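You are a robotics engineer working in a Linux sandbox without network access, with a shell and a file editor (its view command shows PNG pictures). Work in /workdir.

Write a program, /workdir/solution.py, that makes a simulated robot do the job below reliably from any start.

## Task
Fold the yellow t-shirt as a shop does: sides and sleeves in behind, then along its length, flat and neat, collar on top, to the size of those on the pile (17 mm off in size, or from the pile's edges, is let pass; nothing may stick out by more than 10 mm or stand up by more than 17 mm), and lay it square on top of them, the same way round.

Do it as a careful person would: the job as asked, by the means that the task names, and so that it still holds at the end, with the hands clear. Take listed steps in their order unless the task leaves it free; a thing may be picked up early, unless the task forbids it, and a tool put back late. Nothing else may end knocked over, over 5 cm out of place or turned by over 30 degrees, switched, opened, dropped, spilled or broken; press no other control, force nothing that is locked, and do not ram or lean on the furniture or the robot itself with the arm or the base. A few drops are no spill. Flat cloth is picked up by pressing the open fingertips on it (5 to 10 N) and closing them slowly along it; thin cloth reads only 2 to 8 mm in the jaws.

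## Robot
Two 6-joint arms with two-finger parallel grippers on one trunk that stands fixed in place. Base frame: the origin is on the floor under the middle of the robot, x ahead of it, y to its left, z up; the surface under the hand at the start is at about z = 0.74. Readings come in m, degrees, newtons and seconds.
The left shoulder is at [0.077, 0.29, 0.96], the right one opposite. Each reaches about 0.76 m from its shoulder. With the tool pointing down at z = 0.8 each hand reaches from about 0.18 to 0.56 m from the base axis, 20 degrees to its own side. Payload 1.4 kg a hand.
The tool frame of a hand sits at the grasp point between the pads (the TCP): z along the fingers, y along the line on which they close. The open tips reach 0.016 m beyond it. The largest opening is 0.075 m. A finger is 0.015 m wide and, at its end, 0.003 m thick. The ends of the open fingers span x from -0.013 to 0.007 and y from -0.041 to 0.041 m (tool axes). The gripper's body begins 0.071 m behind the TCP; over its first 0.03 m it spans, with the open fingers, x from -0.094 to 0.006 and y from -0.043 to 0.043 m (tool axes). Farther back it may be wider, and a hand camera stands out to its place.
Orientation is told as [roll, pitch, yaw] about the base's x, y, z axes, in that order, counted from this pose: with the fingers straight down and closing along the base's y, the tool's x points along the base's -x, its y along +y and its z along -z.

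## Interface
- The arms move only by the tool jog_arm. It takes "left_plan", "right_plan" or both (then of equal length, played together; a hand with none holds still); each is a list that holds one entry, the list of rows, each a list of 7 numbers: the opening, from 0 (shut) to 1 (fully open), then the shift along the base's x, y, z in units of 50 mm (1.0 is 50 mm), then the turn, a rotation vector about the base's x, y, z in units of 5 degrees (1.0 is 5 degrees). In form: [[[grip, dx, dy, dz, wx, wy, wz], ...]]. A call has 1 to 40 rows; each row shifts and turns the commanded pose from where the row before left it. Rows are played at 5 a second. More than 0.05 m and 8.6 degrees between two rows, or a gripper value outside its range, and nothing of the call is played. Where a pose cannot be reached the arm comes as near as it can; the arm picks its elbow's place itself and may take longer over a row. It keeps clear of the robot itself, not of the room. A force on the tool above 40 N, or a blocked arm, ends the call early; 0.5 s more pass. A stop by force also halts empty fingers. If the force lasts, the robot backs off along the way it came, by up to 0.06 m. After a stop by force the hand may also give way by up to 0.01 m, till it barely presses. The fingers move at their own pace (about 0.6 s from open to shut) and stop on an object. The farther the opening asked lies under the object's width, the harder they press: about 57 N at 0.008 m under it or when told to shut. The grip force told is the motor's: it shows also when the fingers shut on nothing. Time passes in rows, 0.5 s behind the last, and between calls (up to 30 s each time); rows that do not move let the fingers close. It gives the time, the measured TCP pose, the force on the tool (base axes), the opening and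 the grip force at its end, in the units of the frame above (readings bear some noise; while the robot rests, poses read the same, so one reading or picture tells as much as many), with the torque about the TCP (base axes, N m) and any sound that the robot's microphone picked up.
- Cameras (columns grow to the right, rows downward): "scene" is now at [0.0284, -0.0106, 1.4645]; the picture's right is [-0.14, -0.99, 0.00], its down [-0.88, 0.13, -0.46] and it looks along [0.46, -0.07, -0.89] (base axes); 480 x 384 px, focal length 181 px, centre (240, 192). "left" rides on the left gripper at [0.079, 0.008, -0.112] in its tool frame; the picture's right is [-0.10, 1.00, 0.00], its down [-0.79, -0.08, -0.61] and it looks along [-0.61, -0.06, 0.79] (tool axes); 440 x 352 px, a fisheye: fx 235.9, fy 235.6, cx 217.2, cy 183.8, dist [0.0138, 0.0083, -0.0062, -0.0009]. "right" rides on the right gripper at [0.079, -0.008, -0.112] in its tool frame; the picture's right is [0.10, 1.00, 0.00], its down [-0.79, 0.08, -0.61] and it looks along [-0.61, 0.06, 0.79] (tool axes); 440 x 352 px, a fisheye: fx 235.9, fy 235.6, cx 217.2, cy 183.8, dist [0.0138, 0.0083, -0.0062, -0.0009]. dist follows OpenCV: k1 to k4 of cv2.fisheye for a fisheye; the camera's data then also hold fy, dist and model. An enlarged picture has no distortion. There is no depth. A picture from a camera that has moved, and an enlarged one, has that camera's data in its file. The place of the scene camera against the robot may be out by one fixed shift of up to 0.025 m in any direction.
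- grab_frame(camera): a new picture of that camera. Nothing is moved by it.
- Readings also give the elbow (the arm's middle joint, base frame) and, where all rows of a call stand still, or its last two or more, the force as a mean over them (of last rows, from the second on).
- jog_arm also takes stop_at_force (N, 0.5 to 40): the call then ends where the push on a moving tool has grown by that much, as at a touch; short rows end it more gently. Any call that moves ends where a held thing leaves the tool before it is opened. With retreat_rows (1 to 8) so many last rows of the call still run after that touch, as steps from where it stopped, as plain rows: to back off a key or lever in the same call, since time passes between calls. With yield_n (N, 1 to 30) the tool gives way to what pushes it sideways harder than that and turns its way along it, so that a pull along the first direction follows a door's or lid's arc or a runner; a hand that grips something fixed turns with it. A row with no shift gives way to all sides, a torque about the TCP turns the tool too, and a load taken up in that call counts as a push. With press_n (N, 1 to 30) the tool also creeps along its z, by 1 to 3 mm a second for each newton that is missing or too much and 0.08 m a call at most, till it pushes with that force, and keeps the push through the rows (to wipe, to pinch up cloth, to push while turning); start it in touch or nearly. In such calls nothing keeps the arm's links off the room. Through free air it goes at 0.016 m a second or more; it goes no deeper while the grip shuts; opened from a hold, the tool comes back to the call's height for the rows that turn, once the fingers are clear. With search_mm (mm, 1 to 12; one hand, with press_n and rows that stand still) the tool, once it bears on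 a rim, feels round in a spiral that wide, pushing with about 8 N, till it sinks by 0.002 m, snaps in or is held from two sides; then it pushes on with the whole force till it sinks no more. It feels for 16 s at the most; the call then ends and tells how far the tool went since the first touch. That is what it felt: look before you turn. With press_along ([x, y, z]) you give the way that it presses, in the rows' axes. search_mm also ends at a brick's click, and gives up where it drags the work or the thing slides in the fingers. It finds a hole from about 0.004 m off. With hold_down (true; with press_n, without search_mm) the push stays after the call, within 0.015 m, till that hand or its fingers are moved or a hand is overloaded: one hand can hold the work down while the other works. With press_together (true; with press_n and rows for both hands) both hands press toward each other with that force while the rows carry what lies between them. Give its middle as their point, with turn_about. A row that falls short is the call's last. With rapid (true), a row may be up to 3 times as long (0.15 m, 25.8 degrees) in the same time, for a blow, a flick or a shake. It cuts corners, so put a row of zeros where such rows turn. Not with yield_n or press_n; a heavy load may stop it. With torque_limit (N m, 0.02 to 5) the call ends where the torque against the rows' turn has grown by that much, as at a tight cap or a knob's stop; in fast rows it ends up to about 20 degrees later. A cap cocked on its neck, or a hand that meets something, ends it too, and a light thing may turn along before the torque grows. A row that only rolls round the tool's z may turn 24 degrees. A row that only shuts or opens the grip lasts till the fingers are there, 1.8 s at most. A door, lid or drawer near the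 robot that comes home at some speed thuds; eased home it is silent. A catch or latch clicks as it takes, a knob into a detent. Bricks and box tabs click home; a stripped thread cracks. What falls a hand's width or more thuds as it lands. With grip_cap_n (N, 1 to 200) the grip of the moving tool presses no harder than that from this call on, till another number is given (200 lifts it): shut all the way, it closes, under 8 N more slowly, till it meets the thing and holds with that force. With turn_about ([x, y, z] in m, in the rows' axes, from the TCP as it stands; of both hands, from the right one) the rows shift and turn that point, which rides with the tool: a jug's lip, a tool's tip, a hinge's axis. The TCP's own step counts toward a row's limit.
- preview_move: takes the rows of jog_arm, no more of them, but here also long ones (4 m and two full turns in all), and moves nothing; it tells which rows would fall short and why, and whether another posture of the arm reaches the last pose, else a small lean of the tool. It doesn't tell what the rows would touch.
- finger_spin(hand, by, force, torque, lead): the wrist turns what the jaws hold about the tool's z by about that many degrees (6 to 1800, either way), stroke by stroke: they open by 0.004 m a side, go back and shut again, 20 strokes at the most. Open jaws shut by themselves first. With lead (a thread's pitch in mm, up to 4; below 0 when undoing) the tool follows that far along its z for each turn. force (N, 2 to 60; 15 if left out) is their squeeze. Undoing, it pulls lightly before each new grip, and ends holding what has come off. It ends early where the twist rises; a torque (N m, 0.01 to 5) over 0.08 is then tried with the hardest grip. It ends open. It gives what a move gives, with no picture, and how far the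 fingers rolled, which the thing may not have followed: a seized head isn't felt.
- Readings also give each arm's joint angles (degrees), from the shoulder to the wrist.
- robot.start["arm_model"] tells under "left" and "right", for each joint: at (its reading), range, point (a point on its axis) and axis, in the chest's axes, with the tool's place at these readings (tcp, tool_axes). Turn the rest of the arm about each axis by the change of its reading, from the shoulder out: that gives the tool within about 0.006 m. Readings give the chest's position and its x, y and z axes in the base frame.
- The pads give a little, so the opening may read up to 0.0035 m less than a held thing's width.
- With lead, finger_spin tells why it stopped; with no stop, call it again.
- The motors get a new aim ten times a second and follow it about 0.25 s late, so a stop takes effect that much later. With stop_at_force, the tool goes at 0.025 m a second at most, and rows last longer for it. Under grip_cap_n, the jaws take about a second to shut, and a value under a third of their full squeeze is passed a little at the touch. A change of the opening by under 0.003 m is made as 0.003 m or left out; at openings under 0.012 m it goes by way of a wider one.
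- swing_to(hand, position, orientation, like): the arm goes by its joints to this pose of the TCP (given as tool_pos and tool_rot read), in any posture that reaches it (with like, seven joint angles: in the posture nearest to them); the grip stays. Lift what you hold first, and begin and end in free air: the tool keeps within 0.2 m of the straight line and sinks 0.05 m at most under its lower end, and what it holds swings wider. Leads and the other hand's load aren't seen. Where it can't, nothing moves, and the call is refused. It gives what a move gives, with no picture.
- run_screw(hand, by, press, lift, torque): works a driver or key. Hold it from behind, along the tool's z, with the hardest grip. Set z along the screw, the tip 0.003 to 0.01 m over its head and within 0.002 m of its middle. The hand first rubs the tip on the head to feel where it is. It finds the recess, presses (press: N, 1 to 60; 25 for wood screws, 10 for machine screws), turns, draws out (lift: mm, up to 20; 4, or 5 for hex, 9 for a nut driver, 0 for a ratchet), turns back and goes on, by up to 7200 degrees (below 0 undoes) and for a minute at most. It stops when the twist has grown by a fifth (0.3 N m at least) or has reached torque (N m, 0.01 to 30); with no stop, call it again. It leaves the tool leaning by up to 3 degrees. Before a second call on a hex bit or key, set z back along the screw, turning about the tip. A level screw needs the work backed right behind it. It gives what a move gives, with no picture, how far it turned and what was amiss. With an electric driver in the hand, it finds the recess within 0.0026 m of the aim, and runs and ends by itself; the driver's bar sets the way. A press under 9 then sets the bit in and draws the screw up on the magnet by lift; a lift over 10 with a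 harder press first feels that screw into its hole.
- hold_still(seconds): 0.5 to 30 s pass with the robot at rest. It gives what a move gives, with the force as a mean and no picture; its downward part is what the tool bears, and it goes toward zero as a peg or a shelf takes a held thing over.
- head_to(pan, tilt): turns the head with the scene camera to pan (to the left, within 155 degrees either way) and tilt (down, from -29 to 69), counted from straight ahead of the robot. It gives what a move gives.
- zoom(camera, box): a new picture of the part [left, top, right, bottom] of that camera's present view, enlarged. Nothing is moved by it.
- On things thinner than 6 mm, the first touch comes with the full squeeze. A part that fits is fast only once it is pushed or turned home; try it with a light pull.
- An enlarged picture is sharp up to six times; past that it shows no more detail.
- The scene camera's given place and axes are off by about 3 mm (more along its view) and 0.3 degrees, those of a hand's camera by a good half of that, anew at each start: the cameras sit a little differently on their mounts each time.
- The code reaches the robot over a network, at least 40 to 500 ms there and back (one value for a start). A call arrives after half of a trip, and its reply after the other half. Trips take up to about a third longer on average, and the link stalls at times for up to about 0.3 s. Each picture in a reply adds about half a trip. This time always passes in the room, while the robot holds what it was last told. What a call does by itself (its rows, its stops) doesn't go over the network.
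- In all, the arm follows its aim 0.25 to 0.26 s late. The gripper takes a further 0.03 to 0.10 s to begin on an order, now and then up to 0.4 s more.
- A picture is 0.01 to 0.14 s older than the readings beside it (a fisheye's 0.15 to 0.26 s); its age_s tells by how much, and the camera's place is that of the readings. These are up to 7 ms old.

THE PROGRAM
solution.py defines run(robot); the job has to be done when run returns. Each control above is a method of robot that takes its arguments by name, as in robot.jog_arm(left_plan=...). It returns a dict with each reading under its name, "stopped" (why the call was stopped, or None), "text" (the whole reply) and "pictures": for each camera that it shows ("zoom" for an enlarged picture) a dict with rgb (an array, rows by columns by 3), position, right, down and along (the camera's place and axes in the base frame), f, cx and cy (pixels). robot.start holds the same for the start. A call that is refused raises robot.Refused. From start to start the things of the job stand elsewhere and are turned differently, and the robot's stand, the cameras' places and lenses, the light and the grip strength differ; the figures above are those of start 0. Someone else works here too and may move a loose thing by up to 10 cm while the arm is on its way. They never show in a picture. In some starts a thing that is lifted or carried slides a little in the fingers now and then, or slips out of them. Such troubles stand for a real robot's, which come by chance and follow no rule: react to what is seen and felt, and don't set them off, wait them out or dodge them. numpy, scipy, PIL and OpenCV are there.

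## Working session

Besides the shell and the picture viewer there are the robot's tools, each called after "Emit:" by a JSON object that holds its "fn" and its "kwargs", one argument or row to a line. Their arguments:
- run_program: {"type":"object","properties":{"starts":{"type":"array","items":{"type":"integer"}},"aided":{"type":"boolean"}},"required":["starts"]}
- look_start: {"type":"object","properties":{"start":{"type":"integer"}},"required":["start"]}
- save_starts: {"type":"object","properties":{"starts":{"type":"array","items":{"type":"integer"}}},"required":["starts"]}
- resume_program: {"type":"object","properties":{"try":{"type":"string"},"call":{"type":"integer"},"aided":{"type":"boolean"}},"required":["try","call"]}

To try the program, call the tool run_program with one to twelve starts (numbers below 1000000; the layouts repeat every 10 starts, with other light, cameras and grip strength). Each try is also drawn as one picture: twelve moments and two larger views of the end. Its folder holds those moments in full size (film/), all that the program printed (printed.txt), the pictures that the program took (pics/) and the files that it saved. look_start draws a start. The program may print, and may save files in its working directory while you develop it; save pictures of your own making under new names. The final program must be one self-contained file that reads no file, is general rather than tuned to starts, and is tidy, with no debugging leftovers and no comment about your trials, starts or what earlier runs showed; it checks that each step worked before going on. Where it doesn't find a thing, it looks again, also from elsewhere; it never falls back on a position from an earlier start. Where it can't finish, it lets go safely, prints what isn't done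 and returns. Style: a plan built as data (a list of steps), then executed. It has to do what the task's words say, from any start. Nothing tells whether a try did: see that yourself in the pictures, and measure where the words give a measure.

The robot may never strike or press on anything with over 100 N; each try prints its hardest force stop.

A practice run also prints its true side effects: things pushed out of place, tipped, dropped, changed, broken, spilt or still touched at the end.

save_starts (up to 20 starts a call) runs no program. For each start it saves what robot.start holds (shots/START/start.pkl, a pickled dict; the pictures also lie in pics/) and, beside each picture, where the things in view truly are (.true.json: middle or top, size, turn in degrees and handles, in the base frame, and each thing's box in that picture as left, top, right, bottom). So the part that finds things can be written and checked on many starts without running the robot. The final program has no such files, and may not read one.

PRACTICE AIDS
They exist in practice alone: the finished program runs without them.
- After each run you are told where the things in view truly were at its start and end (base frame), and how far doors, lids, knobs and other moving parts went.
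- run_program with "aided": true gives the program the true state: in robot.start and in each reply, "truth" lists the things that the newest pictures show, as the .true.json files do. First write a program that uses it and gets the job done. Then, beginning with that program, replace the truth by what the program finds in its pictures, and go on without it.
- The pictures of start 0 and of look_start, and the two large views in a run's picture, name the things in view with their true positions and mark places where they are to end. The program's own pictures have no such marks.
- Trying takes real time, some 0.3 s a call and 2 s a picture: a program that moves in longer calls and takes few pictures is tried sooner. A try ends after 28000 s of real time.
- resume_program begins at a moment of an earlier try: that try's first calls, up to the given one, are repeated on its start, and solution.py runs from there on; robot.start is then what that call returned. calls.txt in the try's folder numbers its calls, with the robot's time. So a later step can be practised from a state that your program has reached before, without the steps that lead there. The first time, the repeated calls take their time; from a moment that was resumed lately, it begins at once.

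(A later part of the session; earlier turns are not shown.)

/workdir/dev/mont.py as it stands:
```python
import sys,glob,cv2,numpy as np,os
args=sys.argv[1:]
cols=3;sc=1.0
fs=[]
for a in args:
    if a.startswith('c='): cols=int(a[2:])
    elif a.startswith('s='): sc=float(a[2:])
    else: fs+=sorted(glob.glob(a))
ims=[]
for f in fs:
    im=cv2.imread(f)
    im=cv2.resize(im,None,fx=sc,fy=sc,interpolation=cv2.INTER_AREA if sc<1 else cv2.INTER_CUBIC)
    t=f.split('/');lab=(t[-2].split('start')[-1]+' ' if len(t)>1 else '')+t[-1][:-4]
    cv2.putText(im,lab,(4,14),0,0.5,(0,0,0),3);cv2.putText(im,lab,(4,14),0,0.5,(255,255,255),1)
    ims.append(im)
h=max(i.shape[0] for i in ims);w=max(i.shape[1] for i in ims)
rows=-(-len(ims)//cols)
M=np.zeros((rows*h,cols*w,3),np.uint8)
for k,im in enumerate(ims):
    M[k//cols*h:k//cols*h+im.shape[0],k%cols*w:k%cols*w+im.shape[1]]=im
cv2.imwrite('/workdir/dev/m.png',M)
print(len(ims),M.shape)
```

View /workdir/dev/m.png

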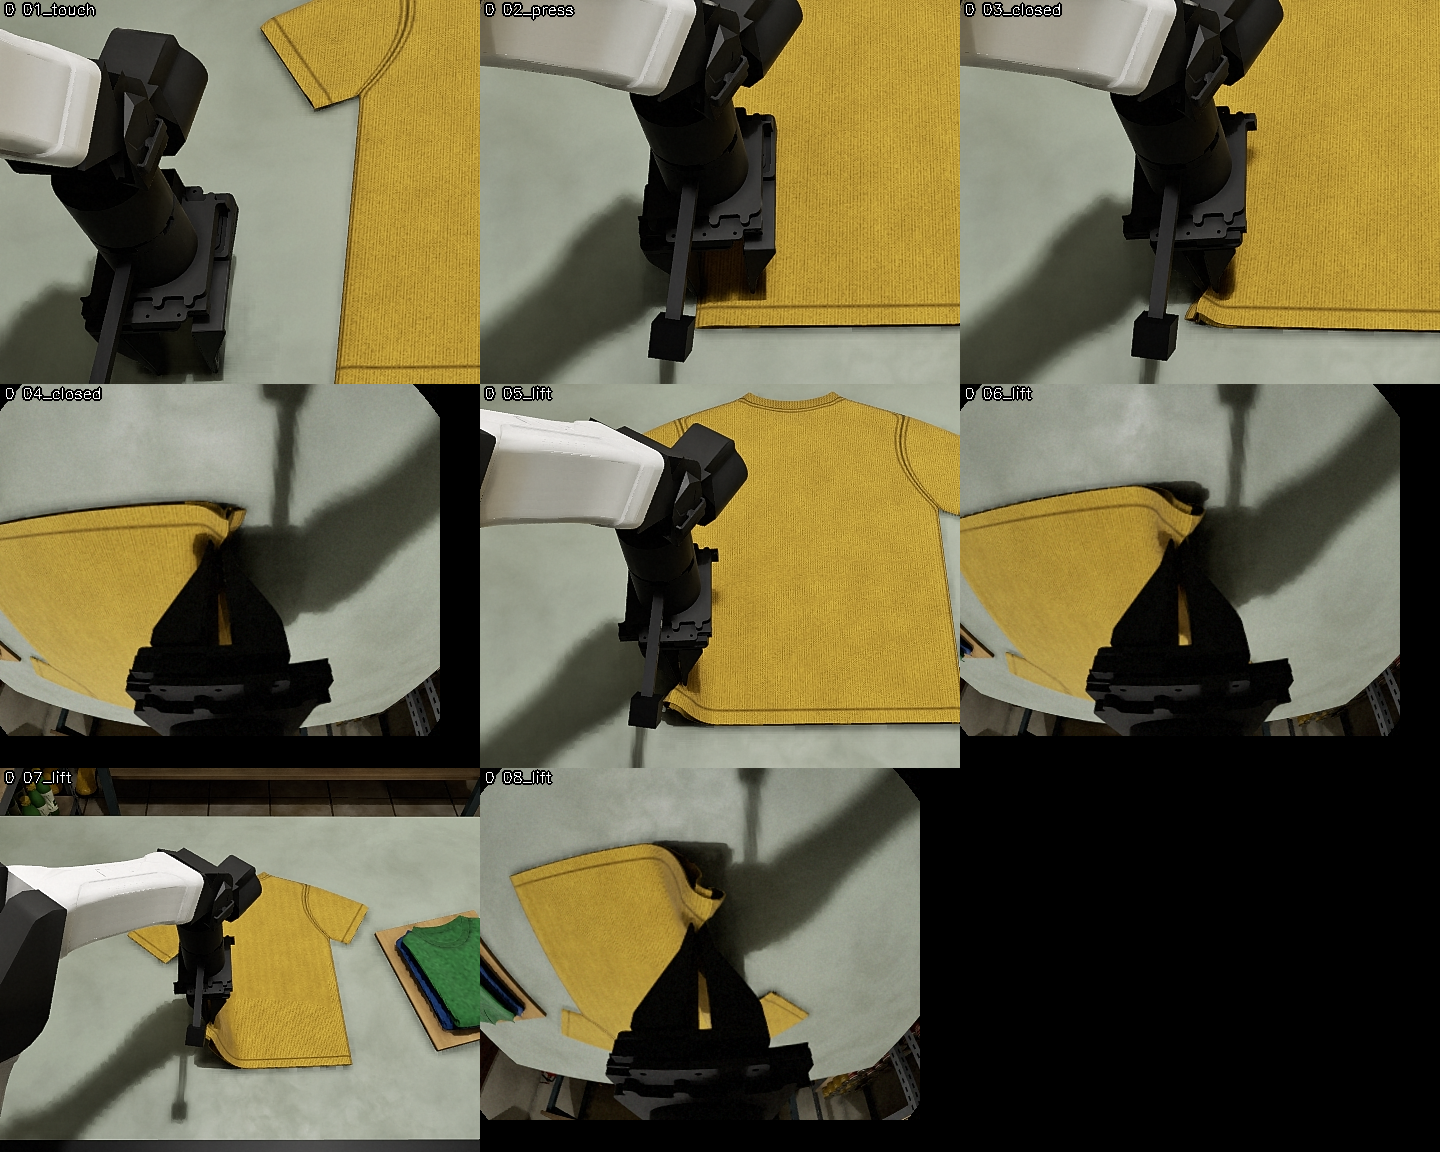

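```bash
cd /workdir; which gcc g++ cc clang tcc; cat > dev/vis0.py <<'E'
import numpy as np, cv2
def project(p,P):
    d=np.asarray(P)-p['position']
    x,y,z=d@p['right'],d@p['down'],d@p['along']
    if p.get('model')=='fisheye':
        r=np.hypot(x,y);th=np.arctan2(r,z);k=p['dist']
        td=th*(1+k[0]*th**2+k[1]*th**4+k[2]*th**6+k[3]*th**8)
        return np.stack([p['cx']+p['f']*td*x/(r+1e-12),p['cy']+p['fy']*td*y/(r+1e-12)],-1)
    return np.stack([p['cx']+p['f']*x/z,p['cy']+p['f']*y/z],-1)
def ortho(p,x0,x1,y0,y1,z=0.743,res=0.001,grid=0):
    xs=np.arange(x1,x0,-res);ys=np.arange(y1,y0,-res)
    X,Y=np.meshgrid(xs,ys,indexing='ij')
    uv=(project(p,np.stack([X,Y,X*0+z],-1))-0.5).astype(np.float32)
    im=cv2.remap(p['rgb'],uv[...,0],uv[...,1],cv2.INTER_CUBIC)
    if grid:
        o=im.copy()
        for x in np.arange(np.ceil(x0/grid)*grid,x1,grid):
            r=int(round((x1-x)/res));cv2.line(o,(0,r),(im.shape[1],r),(255,0,255),1);cv2.putText(im,f'{x:.2f}',(2,r-2),0,0.35,(0,0,0),1)
        for y in np.arange(np.ceil(y0/grid)*grid,y1,grid):
            c=int(round((y1-y)/res));cv2.line(o,(c,0),(c,im.shape[0]),(255,0,255),1);cv2.putText(im,f'{y:.2f}',(c+2,10),0,0.35,(0,0,0),1)
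        im=cv2.addWeighted(im,0.75,o,0.25,0)
    return im
E
python3 -c "
import sys;sys.path.insert(0,'dev')
from vis0 import *
import pickle
o=pickle.load(open('runs/003_start0/look.pkl','rb'))
p=o['z1']['pictures']['zoom']
im=ortho(p,0.28,0.8,-0.32,0.28,res=0.0007,grid=0.05)
p2=o['z2']['pictures']['zoom']
im2=ortho(p2,0.28,0.8,-0.6,-0.24,z=0.788,res=0.0007,grid=0.05)
cv2.imwrite('dev/m.png',np.hstack([im,im2])[...,::-1])
im=ortho(p,0.28,0.8,-0.32,0.28,res=0.001)
h=cv2.cvtColor(im,cv2.COLOR_RGB2HSV)
m=((h[...,0]>15)&(h[...,0]<32)&(h[...,1]>140)).astype(np.uint8)
c=max(cv2.findContours(m,0,1)[0],key=cv2.contourArea)
a=cv2.approxPolyDP(c,2,True)[:,0]
print(np.round(np.c_[0.8-a[:,1]*.001,0.28-a[:,0]*.001],3))
"
```

```text
[[ 0.668 -0.268]
 [ 0.675 -0.262]
 [ 0.715 -0.191]
 [ 0.73  -0.16 ]
 [ 0.729 -0.156]
 [ 0.723 -0.154]
 [ 0.734 -0.153]
 [ 0.731 -0.148]
 [ 0.739 -0.14 ]
 [ 0.739 -0.132]
 [ 0.742 -0.131]
 [ 0.753 -0.103]
 [ 0.753 -0.094]
 [ 0.757 -0.093]
 [ 0.762 -0.075]
 [ 0.766 -0.075]
 [ 0.765 -0.071]
 [ 0.771 -0.068]
 [ 0.772 -0.063]
 [ 0.759 -0.039]
 [ 0.756 -0.02 ]
 [ 0.759  0.014]
 [ 0.763  0.026]
 [ 0.771  0.036]
 [ 0.771  0.042]
 [ 0.765  0.046]
 [ 0.756  0.06 ]
 [ 0.733  0.121]
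 [ 0.728  0.121]
 [ 0.73   0.128]
 [ 0.725  0.128]
 [ 0.727  0.134]
 [ 0.666  0.238]
 [ 0.661  0.241]
 [ 0.65   0.238]
 [ 0.592  0.201]
 [ 0.595  0.199]
 [ 0.593  0.197]
 [ 0.59   0.199]
 [ 0.574  0.188]
 [ 0.576  0.183]
 [ 0.573  0.178]
 [ 0.579  0.178]
 [ 0.578  0.171]
 [ 0.587  0.153]
 [ 0.584  0.149]
 [ 0.327  0.144]
 [ 0.331 -0.182]
 [ 0.335 -0.184]
 [ 0.589 -0.18 ]
 [ 0.591 -0.183]
 [ 0.581 -0.206]
 [ 0.58  -0.22 ]
 [ 0.59  -0.227]
 [ 0.595 -0.227]
 [ 0.598 -0.232]
 [ 0.605 -0.233]
 [ 0.613 -0.241]
 [ 0.618 -0.241]
 [ 0.621 -0.246]
 [ 0.631 -0.249]
 [ 0.638 -0.256]
 [ 0.641 -0.255]
 [ 0.651 -0.264]
 [ 0.663 -0.269]]which: no gcc in (/usr/local/sbin:/usr/local/bin:/usr/sbin:/usr/bin:/sbin:/bin)
which: no g++ in (/usr/local/sbin:/usr/local/bin:/usr/sbin:/usr/bin:/sbin:/bin)
which: no cc in (/usr/local/sbin:/usr/local/bin:/usr/sbin:/usr/bin:/sbin:/bin)
which: no clang in (/usr/local/sbin:/usr/local/bin:/usr/sbin:/usr/bin:/sbin:/bin)
which: no tcc in (/usr/local/sbin:/usr/local/bin:/usr/sbin:/usr/bin:/sbin:/bin)
```

View /workdir/dev/m.png

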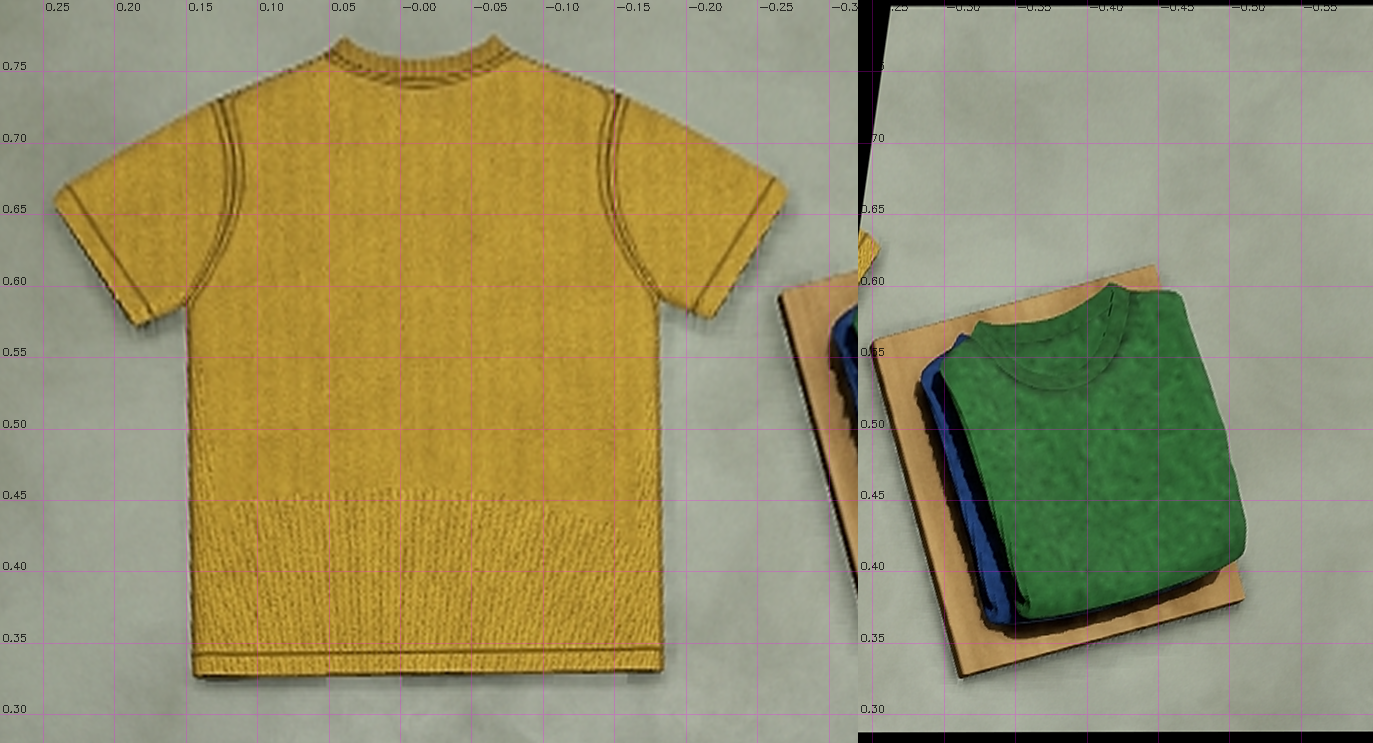

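```bash
cd /workdir; cat > dev/lib1.py <<'E'
import numpy as np, pickle, time, cv2, os, re
from scipy.spatial.transform import Rotation as Rot, Slerp
from vis0 import *
H=('left','right')
BASE={'left':np.array([0.06,0.3]),'right':np.array([0.06,-0.3])}
def rot(rpy): return Rot.from_euler('xyz',rpy,degrees=True)
def ori(yaw,pitch=0,roll=0):
    """yaw about z, then lean forward about the closing axis, roll about the horizontal axis across it"""
    return Rot.from_euler('z',yaw,degrees=True)*Rot.from_euler('x',roll,degrees=True)*Rot.from_euler('y',-pitch,degrees=True)
def tip2tcp(p,q): return np.asarray(p,float)+q.apply([0,0,0.016])
def variant(): return int(re.search(r'start(\d+)',os.getcwd()).group(1))
class B:
    """poses are those of the point between the fingertips"""
    def __init__(s,robot):
        s.r=robot; s.last=robot.start
        s.q={h:rot(robot.start[h+'_tool_rot']) for h in H}
        s.p={h:s.tip(h) for h in H}
        s.g={h:(0 if robot.start[h+'_grasp_force']>5 else min(1,robot.start[h+'_opening']/0.075)) for h in H}
        s.n=0; s.t0=time.time()
    def tip(s,h): return np.array(s.last[h+'_tool_pos'])-rot(s.last[h+'_tool_rot']).apply([0,0,0.016])
    def show(s,tag,hs=H):
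        r=s.last
        for h in hs:
            print(f"{tag:8s} t={r['time_s']:.1f} w={time.time()-s.t0:.0f} {h[0]} cmd={np.round(s.p[h],4)} err={np.round((s.tip(h)-s.p[h])*1000,1)} q={r[h+'_joint angles']} F={r[h+'_ft_force']} op={r[h+'_opening']} gf={r[h+'_grasp_force']}"+(f" STOP={r['stopped']}" if r['stopped'] else ''))
        ex=[l for l in r['text'].split('\n') if not re.match(r'(time_s|left_|right_|chest|head|left joints|right joints)',l)]
        if ex: print('   ',ex)
    def play(s,tag,T,**kw):
        """T: hand -> list of (p,q,g)"""
        plans={}
        for h,W in T.items():
            rows=[];p0=tip2tcp(s.p[h],s.q[h]);q0=s.q[h]
            for p,q,g in W:
                p1=tip2tcp(p,q)
                rows.append([float(g),*map(float,(p1-p0)/0.05),*map(float,(q*q0.inv()).as_rotvec(degrees=True)/5)])
                p0,q0=p1,q
            plans[h]=rows
            s.p[h],s.q[h],s.g[h]=np.array(W[-1][0]),W[-1][1],W[-1][2]
        N=len(rows)
        for i in range(0,N,40):
            s.last=s.r.jog_arm(**{h+'_plan':[r[i:i+40]] for h,r in plans.items()},**kw)
        s.show(tag,list(T))
        return s.last
    def go(s,tag,step=0.04,n=None,hold=0,**kw):
        T={h:kw.pop(h) for h in H if h in kw}
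        N=1;D={}
        for h,t in T.items():
            p=np.array(t.get('p',s.p[h]),float)+np.array(t.get('d',[0,0,0]));q=t.get('q',s.q[h])
            w=(q*s.q[h].inv()).as_rotvec()
            D[h]=(p,w,t.get('g',s.g[h]))
            N=max(N,int(np.ceil(np.linalg.norm(p-s.p[h])/step)),int(np.ceil(np.degrees(np.linalg.norm(w))/8)))
        N=n or N
        W={h:[(s.p[h]+(p-s.p[h])*a,Rot.from_rotvec(w*a)*s.q[h],s.g[h]+(g-s.g[h])*a) for a in list(np.arange(1,N+1)/N)+[1]*hold] for h,(p,w,g) in D.items()}
        return s.play(tag,W,**kw)
    def pic(s,name,box=None,cam='scene'):
        r=s.r.zoom(camera=cam,box=box) if box is not None else s.r.grab_frame(camera=cam)
        p=list(r['pictures'].values())[0]
        s.n+=1
        cv2.imwrite(f'{s.n:02d}_{name}.png',p['rgb'][...,::-1])
        pickle.dump((p,r.get('truth')),open(f'{s.n:02d}_{name}.pkl','wb'))
        s.truth=r.get('truth')
        for t in s.truth or []:
            if 'yellow' in t['name']: print('   truth',name,{k:v for k,v in t.items() if k not in('name','corners')})
        return p
    def look(s,name,c,half=0.3):
        if not hasattr(s,'cam'): s.cam=s.r.grab_frame(camera='scene')['pictures']['scene']
        uv=project(s.cam,np.array([[c[0]+a*half,c[1]+b*half,0.75] for a in(-1,1) for b in (-1,1)]))
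        return s.pic(name,[float(x) for x in np.r_[uv.min(0),uv.max(0)]])
    def pinch(s,G,op=0.55,depth=0.012,z=0.742,nclose=6):
        """G: hand -> (xy,q)"""
        s.go('over',**{h:dict(p=[*xy,z+0.025],q=q,g=op) for h,(xy,q) in G.items()})
        s.go('down',step=0.015,**{h:dict(p=[*xy,z-depth]) for h,(xy,q) in G.items()})
        for i in range(3):
            need={h:dict(d=[0,0,-min(0.012,(8.5-s.last[h+'_ft_force'][2])/600)]) for h in G if s.last[h+'_ft_force'][2]<6.5}
            if not need: break
            s.go('more',**need)
        s.go('close',n=nclose,hold=1,**{h:dict(g=0) for h in G})
def shirt_frame(t):
    c=np.array(t['own_corners'])[:,:2]; o=(c[0]+c[1])/2
    u=np.array(t['neck'][:2])-o;u/=np.linalg.norm(u);v=np.array([-u[1],u[0]])
    return (lambda a,b:o+a*u+b*v),np.degrees(np.arctan2(u[1],u[0]))
E
cat > solution.py <<'E'
import sys; sys.path.insert(0,'/workdir/dev')
from lib1 import *
def run(robot):
    V=variant()//10
    b=B(robot)
    robot.head_to(pan=0,tilt=58)
    F,th=shirt_frame([t for t in robot.start['truth'] if 'yellow' in t['name']][0])
    sl=[(0.325,0.222),(0.325,0.222),(0.36,0.18),(0.36,0.18)][V]
    tilt=[0,40,0,40][V]
    hem=(0.03,0.152)
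    G={'left':sl,'right':hem}
    pitch={'left':25,'right':5}
    b.go('above',left=dict(p=[*F(*sl),0.83],q=ori(th,25),g=0.55),right=dict(p=[0.3,0,0.85],q=ori(th,5),g=0.55))
    b.pinch({h:(F(*G[h]),ori(th,pitch[h])) for h in H})
    b.look('pinch',F(0.22,0),0.28)
    T={}
    N=14
    for h in H:
        u,v=G[h];d=v-0.09
        W=[]
        for a in np.arange(1,N+1)/N:
            an=a*np.pi
            W.append((np.r_[F(u,0.09+d*np.cos(an)),0.745+0.012*a+0.7*d*np.sin(an)],ori(th,pitch[h]+(10*a if h=='left' else 0),tilt*a),0))
        T[h]=W
    b.play('fold1',{h:T[h][:7] for h in H})
    b.look('mid',F(0.22,0),0.28)
    b.play('fold2',{h:T[h][7:] for h in H})
    b.look('end',F(0.22,0),0.28)
    b.pic('endl',cam='left');b.pic('endr',cam='right')
    b.go('open',n=2,hold=1,left=dict(g=0.35),right=dict(g=0.35))
    b.go('up',step=0.02,**{h:dict(d=b.q[h].apply([0,0,0.06])) for h in H})
    b.go('away',left=dict(p=[0.3,0.42,0.9],q=ori(0)),right=dict(p=[0.3,-0.35,0.92],q=ori(0)))
    b.look('done',F(0.22,0),0.28)
E
```

```text
(no output)
```

Emit:
{"fn": "run_program", "kwargs": {
  "starts": [6,16,26,36],
  "aided": true
}}

```text
start 6: the program crashed; ended at 15 s after 11 calls; force stops 0; side effects: shirt is still touched; picture: runs/005_start6/film.png
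truly, at the start (base frame, m): yellow t-shirt middle [0.473, 0.041, 0.742], its own corners (two of the hem, then the upper outer ends) [[0.267, -0.157, 0.742], [0.22, 0.173, 0.742], [0.551, 0.307, 0.743], [0.622, -0.193, 0.743]], the middle of its top edge [0.674, 0.07, 0.742], 100% lying open; folded green t-shirt middle [0.513, -0.392, 0.78], turned -93.0 degrees; folded blue t-shirt middle [0.523, -0.392, 0.759], turned -96.0 degrees; linen board middle [0.519, -0.388, 0.744], turned -94.0 degrees
truly, at the end (base frame, m): yellow t-shirt middle [0.483, 0.061, 0.742], its own corners (two of the hem, then the upper outer ends) [[0.276, -0.133, 0.742], [0.233, 0.197, 0.742], [0.563, 0.288, 0.741], [0.626, -0.174, 0.742]], the middle of its top edge [0.682, 0.087, 0.742], 100% lying open
8 39.6] q=[64.9, 67.1, 0.0, 47.2, 62.0, 93.7, 56.1] F=[1.2, 0.4, 2.0] op=0.041 gf=0.1
    ["right hand out of reach, approached as far as the arm can: row 1 (row 1: the arm would meet the robot's body; short by 0.012 m and 0.0 degrees)"]
more     t=9.1 w=19 l cmd=[0.5335 0.2741 0.7088] err=[12.2 -2.4 31.5] q=[4.1, 45.9, 0.0, 95.9, 11.1, 94.9, 11.5] F=[-0.7, -0.6, 5.2] op=0.041 gf=0.1
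more     t=9.1 w=19 r cmd=[0.2515 0.1627 0.7072] err=[-0.2  3.8 50.3] q=[64.9, 67.1, 0.0, 47.2, 62.0, 93.7, 56.1] F=[0.6, -0.1, 1.2] op=0.041 gf=0.1
    ["right hand out of reach, approached as far as the arm can: row 1 (row 1: the arm would meet the robot's body; short by 0.011 m and 0.0 degrees)"]
more     t=10.1 w=27 l cmd=[0.5335 0.2741 0.7033] err=[17.1 -2.8 36.5] q=[4.2, 46.2, 0.0, 95.9, 9.8, 94.9, 11.6] F=[-3.1, -0.3, 6.0] op=0.041 gf=0.1
more     t=10.1 w=27 r cmd=[0.2515 0.1627 0.6952] err=[-0.2  3.7 62.1] q=[64.9, 67.1, 0.0, 47.2, 62.0, 93.7, 56.1] F=[0.8, 0.0, 1.5] op=0.041 gf=0.0
    ["right hand out of reach, approached as far as the arm can: row 1 (row 1: the arm would meet the robot's body; short by 0.012 m and 0.0 degrees)"]
close    t=13.1 w=54 l cmd=[0.5335 0.2741 0.7033] err=[18.9 -2.6 36.4] q=[4.1, 46.3, 0.0, 95.7, 9.5, 94.9, 11.3] F=[-3.1, -0.9, 6.2] op=0.0023 gf=44.2
close    t=13.1 w=54 r cmd=[0.2515 0.1627 0.6952] err=[-0.6  2.7 57.3] q=[64.9, 67.5, 0.0, 47.4, 61.6, 93.7, 56.4] F=[2.1, 3.8, 1.5] op=0.0 gf=42.1
   truth pinch {'centre': [0.483, 0.061, 0.742], 'top_z': 0.758, 'own_corners': [[0.276, -0.133, 0.742], [0.233, 0.197, 0.742], [0.563, 0.288, 0.741], [0.626, -0.174, 0.742]], 'lies_open': 1.0, 'neck': [0.682, 0.087, 0.742]}
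Traceback (most recent call last):
  File "solution.py", line 25, in run
    b.play('fold1',{h:T[h][:7] for h in H})
    ~~~~~~^^^^^^^^^^^^^^^^^^^^^^^^^^^^^^^^^
  File "/workdir/dev/lib1.py", line 40, in play
    s.last=s.r.jog_arm(**{h+'_plan':[r[i:i+40]] for h,r in plans.items()},**kw)
           ~~~~~~~~~~~^^^^^^^^^^^^^^^^^^^^^^^^^^^^^^^^^^^^^^^^^^^^^^^^^^^^^^^^^
Refused: row 1 steps farther than a row can; nothing moved

start 16: the program crashed; ended at 14 s after 11 calls; force stops 0; side effects: shirt is still touched; picture: runs/005_start16/film.png
truly, at the start (base frame, m): yellow t-shirt middle [0.473, 0.041, 0.742], its own corners (two of the hem, then the upper outer ends) [[0.267, -0.157, 0.742], [0.22, 0.173, 0.742], [0.551, 0.307, 0.743], [0.622, -0.193, 0.743]], the middle of its top edge [0.674, 0.069, 0.742], 100% lying open; folded green t-shirt middle [0.513, -0.392, 0.78], turned -93.0 degrees; folded blue t-shirt middle [0.523, -0.392, 0.759], turned -96.0 degrees; linen board middle [0.518, -0.388, 0.744], turned -94.0 degrees
truly, at the end (base frame, m): yellow t-shirt middle [0.482, 0.059, 0.742], its own corners (two of the hem, then the upper outer ends) [[0.276, -0.136, 0.742], [0.231, 0.193, 0.742], [0.558, 0.288, 0.743], [0.627, -0.175, 0.742]], the middle of its top edge [0.68, 0.086, 0.742], 100% lying open
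  3.1 37.6] q=[64.5, 67.4, 0.0, 46.6, 62.3, 93.4, 56.1] F=[1.2, 0.0, 1.8] op=0.041 gf=0.0
    ["right hand out of reach, approached as far as the arm can: row 1 (row 1: the arm would meet the robot's body; short by 0.01 m and 0.0 degrees)"]
more     t=8.7 w=18 l cmd=[0.5341 0.2734 0.7108] err=[10.9 -4.  29.9] q=[4.4, 46.0, 0.0, 95.4, 11.9, 94.9, 11.4] F=[0.0, -0.5, 5.0] op=0.041 gf=0.2
more     t=8.7 w=18 r cmd=[0.2519 0.1627 0.7083] err=[ 1.6  3.1 48.6] q=[64.5, 67.4, 0.0, 46.7, 62.3, 93.4, 56.1] F=[-0.3, 0.8, 1.2] op=0.041 gf=0.1
    ["right hand out of reach, approached as far as the arm can: row 1 (row 1: the arm would meet the robot's body; short by 0.011 m and 0.0 degrees)"]
more     t=9.6 w=25 l cmd=[0.5341 0.2734 0.705 ] err=[15.4 -4.5 35.1] q=[4.4, 46.3, 0.0, 95.4, 10.6, 94.9, 11.4] F=[-5.2, 0.5, 8.3] op=0.041 gf=0.1
more     t=9.6 w=25 r cmd=[0.2519 0.1627 0.6963] err=[ 1.6  3.  60.5] q=[64.5, 67.4, 0.0, 46.7, 62.3, 93.4, 56.1] F=[-0.1, 0.0, 2.5] op=0.041 gf=0.0
    ["right hand out of reach, approached as far as the arm can: row 1 (row 1: the arm would meet the robot's body; short by 0.012 m and 0.0 degrees)"]
close    t=13.0 w=55 l cmd=[0.5341 0.2734 0.705 ] err=[16.5 -4.1 34.9] q=[4.3, 46.4, 0.0, 95.4, 10.3, 94.9, 11.4] F=[-2.4, 0.0, 6.6] op=0.0022 gf=51.0
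close    t=13.0 w=55 r cmd=[0.2519 0.1627 0.6963] err=[ 2.5  1.4 56.4] q=[64.5, 67.9, 0.0, 46.8, 62.1, 93.7, 56.2] F=[2.0, 3.4, 1.8] op=0.0 gf=41.9
   truth pinch {'centre': [0.482, 0.059, 0.742], 'top_z': 0.755, 'own_corners': [[0.276, -0.136, 0.742], [0.231, 0.193, 0.742], [0.558, 0.288, 0.743], [0.627, -0.175, 0.742]], 'lies_open': 1.0, 'neck': [0.68, 0.086, 0.742]}
Traceback (most recent call last):
  File "solution.py", line 25, in run
    b.play('fold1',{h:T[h][:7] for h in H})
    ~~~~~~^^^^^^^^^^^^^^^^^^^^^^^^^^^^^^^^^
  File "/workdir/dev/lib1.py", line 40, in play
    s.last=s.r.jog_arm(**{h+'_plan':[r[i:i+40]] for h,r in plans.items()},**kw)
           ~~~~~~~~~~~^^^^^^^^^^^^^^^^^^^^^^^^^^^^^^^^^^^^^^^^^^^^^^^^^^^^^^^^^
Refused: row 1 steps farther than a row can; nothing moved

start 26: the program crashed; ended at 12 s after 11 calls; force stops 0; side effects: shirt is still touched; picture: runs/005_start26/film.png
truly, at the start (base frame, m): yellow t-shirt middle [0.473, 0.041, 0.742], its own corners (two of the hem, then the upper outer ends) [[0.267, -0.157, 0.742], [0.22, 0.173, 0.742], [0.551, 0.307, 0.743], [0.622, -0.193, 0.743]], the middle of its top edge [0.674, 0.069, 0.742], 100% lying open; folded green t-shirt middle [0.513, -0.392, 0.78], turned -93.0 degrees; folded blue t-shirt middle [0.523, -0.392, 0.759], turned -96.0 degrees; linen board middle [0.518, -0.388, 0.744], turned -94.0 degrees
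truly, at the end (base frame, m): yellow t-shirt middle [0.485, 0.055, 0.742], its own corners (two of the hem, then the upper outer ends) [[0.278, -0.14, 0.742], [0.233, 0.19, 0.742], [0.589, 0.279, 0.752], [0.632, -0.178, 0.742]], the middle of its top edge [0.683, 0.085, 0.742], 100% lying open
 37.7] q=[64.7, 67.4, 0.0, 46.7, 62.4, 93.5, 56.3] F=[0.2, -0.1, 3.5] op=0.0409 gf=0.1
    ["right hand out of reach, approached as far as the arm can: row 1 (row 1: the arm would meet the robot's body; short by 0.01 m and 0.0 degrees)"]
more     t=7.8 w=14 l cmd=[0.5747 0.2367 0.7113] err=[ 8.4 -3.3 29.7] q=[8.2, 54.3, 0.0, 78.7, 21.3, 96.1, 15.0] F=[1.5, 0.0, 4.0] op=0.0409 gf=0.1
more     t=7.8 w=14 r cmd=[0.2519 0.1627 0.7112] err=[ 0.3  3.3 45.9] q=[64.7, 67.4, 0.0, 46.7, 62.4, 93.5, 56.3] F=[-0.6, 0.6, 2.4] op=0.0409 gf=0.0
    ["right hand out of reach, approached as far as the arm can: row 1 (row 1: the arm would meet the robot's body; short by 0.009 m and 0.0 degrees)"]
more     t=8.6 w=20 l cmd=[0.5747 0.2367 0.7038] err=[14.5 -4.4 36.5] q=[8.1, 54.6, 0.0, 78.7, 19.6, 96.1, 15.0] F=[-2.2, -0.5, 6.1] op=0.0409 gf=0.0
more     t=8.6 w=20 r cmd=[0.2519 0.1627 0.701 ] err=[ 0.3  3.2 56. ] q=[64.7, 67.4, 0.0, 46.7, 62.4, 93.5, 56.3] F=[-0.4, 0.7, 1.8] op=0.0409 gf=0.0
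    ["right hand out of reach, approached as far as the arm can: row 1 (row 1: the arm would meet the robot's body; short by 0.01 m and 0.0 degrees)"]
close    t=11.8 w=45 l cmd=[0.5747 0.2367 0.7038] err=[16.7 -4.3 36.4] q=[8.1, 54.7, 0.0, 78.8, 18.9, 96.1, 15.0] F=[-3.5, 0.4, 6.3] op=0.0025 gf=49.0
close    t=11.8 w=45 r cmd=[0.2519 0.1627 0.701 ] err=[-0.6  1.5 50.9] q=[64.7, 67.9, 0.0, 46.8, 62.2, 93.6, 56.4] F=[0.6, -0.3, 1.8] op=0.0 gf=41.8
   truth pinch {'centre': [0.485, 0.055, 0.742], 'top_z': 0.755, 'own_corners': [[0.278, -0.14, 0.742], [0.233, 0.19, 0.742], [0.589, 0.279, 0.752], [0.632, -0.178, 0.742]], 'lies_open': 1.0, 'neck': [0.683, 0.085, 0.742]}
Traceback (most recent call last):
  File "solution.py", line 25, in run
    b.play('fold1',{h:T[h][:7] for h in H})
    ~~~~~~^^^^^^^^^^^^^^^^^^^^^^^^^^^^^^^^^
  File "/workdir/dev/lib1.py", line 40, in play
    s.last=s.r.jog_arm(**{h+'_plan':[r[i:i+40]] for h,r in plans.items()},**kw)
           ~~~~~~~~~~~^^^^^^^^^^^^^^^^^^^^^^^^^^^^^^^^^^^^^^^^^^^^^^^^^^^^^^^^^
Refused: row 1 steps farther than a row can; nothing moved

start 36: the program crashed; ended at 18 s after 11 calls; force stops 0; side effects: shirt is still touched; picture: runs/005_start36/film.png
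truly, at the start (base frame, m): yellow t-shirt middle [0.473, 0.041, 0.742], its own corners (two of the hem, then the upper outer ends) [[0.267, -0.157, 0.742], [0.22, 0.173, 0.742], [0.551, 0.307, 0.743], [0.622, -0.193, 0.743]], the middle of its top edge [0.674, 0.069, 0.742], 100% lying open; folded green t-shirt middle [0.513, -0.392, 0.78], turned -93.0 degrees; folded blue t-shirt middle [0.523, -0.392, 0.759], turned -96.0 degrees; linen board middle [0.518, -0.388, 0.744], turned -94.0 degrees
truly, at the end (base frame, m): yellow t-shirt middle [0.487, 0.058, 0.742], its own corners (two of the hem, then the upper outer ends) [[0.281, -0.138, 0.742], [0.234, 0.192, 0.742], [0.591, 0.286, 0.745], [0.636, -0.172, 0.742]], the middle of its top edge [0.685, 0.09, 0.742], 100% lying open
8  3.1 36.8] q=[64.6, 67.8, 0.0, 45.9, 62.9, 93.4, 56.3] F=[-0.2, 0.1, 1.3] op=0.041 gf=0.1
    ["right hand out of reach, approached as far as the arm can: row 1 (row 1: the arm would meet the robot's body; short by 0.01 m and 0.0 degrees)"]
more     t=8.5 w=17 l cmd=[0.5747 0.2367 0.7113] err=[ 9.1 -4.2 29.7] q=[8.3, 54.4, 0.0, 78.6, 21.2, 96.4, 15.1] F=[-0.4, -1.1, 4.6] op=0.041 gf=0.1
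more     t=8.5 w=17 r cmd=[0.2519 0.1627 0.7078] err=[ 0.7  3.  48.7] q=[64.6, 67.9, 0.0, 45.9, 62.9, 93.4, 56.3] F=[0.5, 0.5, 1.5] op=0.041 gf=0.2
    ["right hand out of reach, approached as far as the arm can: row 1 (row 1: the arm would meet the robot's body; short by 0.012 m and 0.0 degrees)"]
more     t=9.4 w=23 l cmd=[0.5747 0.2367 0.7048] err=[13.5 -5.1 35.8] q=[8.3, 54.6, 0.0, 78.6, 19.9, 96.4, 15.1] F=[-0.1, 0.8, 5.2] op=0.041 gf=0.0
more     t=9.4 w=23 r cmd=[0.2519 0.1627 0.6962] err=[ 0.7  3.  60.3] q=[64.6, 67.9, 0.0, 45.9, 62.9, 93.4, 56.3] F=[0.4, 0.8, 1.5] op=0.041 gf=0.1
    ["right hand out of reach, approached as far as the arm can: row 1 (row 1: the arm would meet the robot's body; short by 0.011 m and 0.0 degrees)"]
close    t=17.5 w=85 l cmd=[0.5747 0.2367 0.7048] err=[17.2 -5.1 35.7] q=[8.3, 54.8, 0.0, 78.7, 18.9, 96.5, 15.0] F=[-2.8, 0.3, 4.9] op=0.0035 gf=6.1
close    t=17.5 w=85 r cmd=[0.2519 0.1627 0.6962] err=[ 0.5  2.1 55.9] q=[64.6, 67.9, 0.0, 46.9, 62.0, 93.5, 56.4] F=[2.4, 4.5, 2.2] op=0.0 gf=41.7
   truth pinch {'centre': [0.487, 0.058, 0.742], 'top_z': 0.754, 'own_corners': [[0.281, -0.138, 0.742], [0.234, 0.192, 0.742], [0.591, 0.286, 0.745], [0.636, -0.172, 0.742]], 'lies_open': 1.0, 'neck': [0.685, 0.09, 0.742]}
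Traceback (most recent call last):
  File "solution.py", line 25, in run
    b.play('fold1',{h:T[h][:7] for h in H})
    ~~~~~~^^^^^^^^^^^^^^^^^^^^^^^^^^^^^^^^^
  File "/workdir/dev/lib1.py", line 40, in play
    s.last=s.r.jog_arm(**{h+'_plan':[r[i:i+40]] for h,r in plans.items()},**kw)
           ~~~~~~~~~~~^^^^^^^^^^^^^^^^^^^^^^^^^^^^^^^^^^^^^^^^^^^^^^^^^^^^^^^^^
Refused: row 1 steps farther than a row can; nothing moved
```

```bash
cd /workdir; ds=$(ls -d runs/* | tail -4); cat $(echo $ds | cut -d' ' -f2)/printed.txt; python3 dev/mont.py $(for d in $ds; do echo "$d/0[2346]*.png"; done) c=4 s=0.9
```

```text
above    t=3.4 w=3 l cmd=[0.5747 0.2367 0.83  ] err=[-5.3 -0.5 -0.1] q=[8.0, 45.0, 0.0, 73.5, 38.2, 96.1, 15.0] F=[-14.4, 2.5, 0.4] op=0.0409 gf=0.0
above    t=3.4 w=3 r cmd=[0.3  0.   0.85] err=[-4.  -4.5  2.2] q=[48.3, 30.8, 0.0, 90.4, 55.4, 92.4, 39.9] F=[-4.9, -6.5, -1.2] op=0.0409 gf=0.0
over     t=5.1 w=4 l cmd=[0.5747 0.2367 0.767 ] err=[ 2.8 -2.4  8.6] q=[8.1, 50.3, 0.0, 77.3, 27.8, 96.1, 15.0] F=[-0.4, 0.7, 2.4] op=0.0409 gf=0.1
over     t=5.1 w=4 r cmd=[0.2519 0.1627 0.767 ] err=[0.7 3.  6.1] q=[64.6, 66.3, 0.0, 45.2, 64.9, 93.5, 56.2] F=[-6.3, -15.4, -0.8] op=0.0409 gf=0.0
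down     t=6.1 w=6 l cmd=[0.5747 0.2367 0.73  ] err=[ 2.3 -2.8 20.1] q=[8.1, 53.0, 0.0, 78.6, 24.0, 96.1, 15.0] F=[-4.8, -0.4, 2.1] op=0.0409 gf=0.0
down     t=6.1 w=6 r cmd=[0.2519 0.1627 0.73  ] err=[ 0.4  3.4 27.4] q=[64.7, 67.4, 0.0, 46.7, 62.3, 93.5, 56.3] F=[0.4, 1.4, 2.2] op=0.0409 gf=0.0
    ["right hand out of reach, approached as far as the arm can: row 2 (row 2: the arm would meet the robot's body; short by 0.005 m and 0.0 degrees)"]
more     t=6.9 w=9 l cmd=[0.5747 0.2367 0.7193] err=[ 3.9 -2.9 22.3] q=[8.2, 54.1, 0.0, 78.7, 22.6, 96.1, 15.0] F=[0.6, -0.2, 3.7] op=0.0409 gf=0.1
more     t=6.9 w=9 r cmd=[0.2519 0.1627 0.7195] err=[ 0.3  3.3 37.7] q=[64.7, 67.4, 0.0, 46.7, 62.4, 93.5, 56.3] F=[0.2, -0.1, 3.5] op=0.0409 gf=0.1
    ["right hand out of reach, approached as far as the arm can: row 1 (row 1: the arm would meet the robot's body; short by 0.01 m and 0.0 degrees)"]
more     t=7.8 w=14 l cmd=[0.5747 0.2367 0.7113] err=[ 8.4 -3.3 29.7] q=[8.2, 54.3, 0.0, 78.7, 21.3, 96.1, 15.0] F=[1.5, 0.0, 4.0] op=0.0409 gf=0.1
more     t=7.8 w=14 r cmd=[0.2519 0.1627 0.7112] err=[ 0.3  3.3 45.9] q=[64.7, 67.4, 0.0, 46.7, 62.4, 93.5, 56.3] F=[-0.6, 0.6, 2.4] op=0.0409 gf=0.0
    ["right hand out of reach, approached as far as the arm can: row 1 (row 1: the arm would meet the robot's body; short by 0.009 m and 0.0 degrees)"]
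more     t=8.6 w=20 l cmd=[0.5747 0.2367 0.7038] err=[14.5 -4.4 36.5] q=[8.1, 54.6, 0.0, 78.7, 19.6, 96.1, 15.0] F=[-2.2, -0.5, 6.1] op=0.0409 gf=0.0
more     t=8.6 w=20 r cmd=[0.2519 0.1627 0.701 ] err=[ 0.3  3.2 56. ] q=[64.7, 67.4, 0.0, 46.7, 62.4, 93.5, 56.3] F=[-0.4, 0.7, 1.8] op=0.0409 gf=0.0
    ["right hand out of reach, approached as far as the arm can: row 1 (row 1: the arm would meet the robot's body; short by 0.01 m and 0.0 degrees)"]
close    t=11.8 w=45 l cmd=[0.5747 0.2367 0.7038] err=[16.7 -4.3 36.4] q=[8.1, 54.7, 0.0, 78.8, 18.9, 96.1, 15.0] F=[-3.5, 0.4, 6.3] op=0.0025 gf=49.0
close    t=11.8 w=45 r cmd=[0.2519 0.1627 0.701 ] err=[-0.6  1.5 50.9] q=[64.7, 67.9, 0.0, 46.8, 62.2, 93.6, 56.4] F=[0.6, -0.3, 1.8] op=0.0 gf=41.8
   truth pinch {'centre': [0.485, 0.055, 0.742], 'top_z': 0.755, 'own_corners': [[0.278, -0.14, 0.742], [0.233, 0.19, 0.742], [0.589, 0.279, 0.752], [0.632, -0.178, 0.742]], 'lies_open': 1.0, 'neck': [0.683, 0.085, 0.742]}
Traceback (most recent call last):
  File "solution.py", line 25, in run
    b.play('fold1',{h:T[h][:7] for h in H})
    ~~~~~~^^^^^^^^^^^^^^^^^^^^^^^^^^^^^^^^^
  File "/workdir/dev/lib1.py", line 40, in play
    s.last=s.r.jog_arm(**{h+'_plan':[r[i:i+40]] for h,r in plans.items()},**kw)
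           ~~~~~~~~~~~^^^^^^^^^^^^^^^^^^^^^^^^^^^^^^^^^^^^^^^^^^^^^^^^^^^^^^^^^
Refused: row 1 steps farther than a row can; nothing movedTraceback (most recent call last):
  File "/workdir/dev/mont.py", line 16, in <module>
    h=max(i.shape[0] for i in ims);w=max(i.shape[1] for i in ims)
ValueError: max() iterable argument is empty
```

View /workdir/dev/m.png

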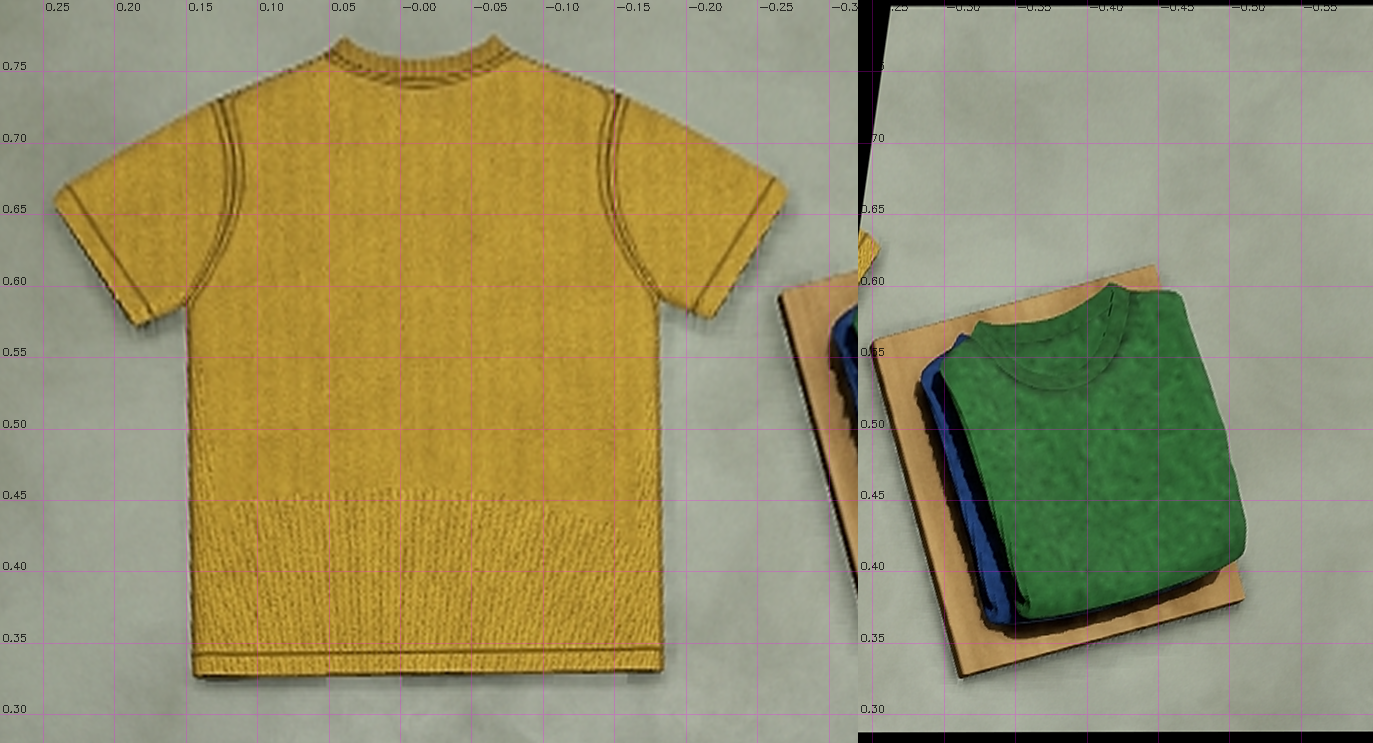

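```bash
cd /workdir; python3 - <<'E'
import re
s=open('dev/lib1.py').read()
s=s.replace("s.n=0; s.t0=time.time()","s.n=0; s.t0=time.time(); s.log=[]; s.quiet=False")
s=s.replace("        s.show(tag,list(T))\n        return s.last\n    def go","        s.log.append((tag,{h:[(np.array(p),q.as_matrix(),g) for p,q,g in W] for h,W in T.items()},{k:v for k,v in s.last.items() if k not in('pictures','text')}))\n        pickle.dump(s.log,open('log.pkl','wb'))\n        if not s.quiet: s.show(tag,list(T))\n        return s.last\n    def go")
s=s.replace("pickle.dump((p,r.get('truth')),","pickle.dump((p,r.get('truth'),{k:v for k,v in s.last.items() if k not in('pictures','text')}),")
s=s.replace("for t in s.truth or []:","for t in ([] if s.quiet else s.truth or []):")
open('dev/lib1.py','w').write(s)
E
cat > solution.py <<'E'
import sys; sys.path.insert(0,'/workdir/dev')
from lib1 import *
def run(robot):
    b=B(robot); b.quiet=True
    pickle.dump({k:v for k,v in robot.start.items() if k!='pictures'},open('start.pkl','wb'))
    robot.head_to(pan=0,tilt=58)
    b.go('park',left=dict(p=[0.27,0.46,0.9],q=ori(0),g=0.55),right=dict(p=[0.27,-0.5,0.92],q=ori(0),g=0.55))
    b.look('flat',[0.5,0.03],0.3)
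    poses=[(0.35,0.25,0,0),(0.45,0.15,-30,0),(0.35,0.05,-90,0),(0.5,0.25,-90,0),(0.55,0.15,0,25),(0.4,0.2,-60,0),(0.4,0.15,40,0),(0.42,0.0,-40,10)]
    for h,sg in (('left',1),('right',-1)):
        for x,y,yaw,pitch in poses:
            yy=y*sg+(0.05 if sg<0 else 0)
            b.go('hi',**{h:dict(p=[x,yy,0.9],q=ori(yaw*sg,pitch))})
            b.go('lo',**{h:dict(p=[x,yy,0.85 if sg<0 else 0.8])})
            b.pic(h,cam=h)
        b.go('park',**{h:dict(p=[0.27,0.46*sg,0.92],q=ori(0))})
    for h,pts in (('left',[(0.33,0.42,0),(0.5,0.45,0),(0.33,0.42,-70)]),('right',[(0.27,-0.53,-60)])):
        for x,y,yaw in pts:
            b.go('hi',**{h:dict(p=[x,y,0.85],q=ori(yaw))})
            b.go('lo',**{h:dict(p=[x,y,0.76])})
            for i in range(7): b.go('touch',n=1,hold=2,**{h:dict(d=[0,0,-0.006])})
            b.go('hi',**{h:dict(p=[x,y,0.85])})
    print(time.time()-b.t0)
E
```

```text
(no output)
```

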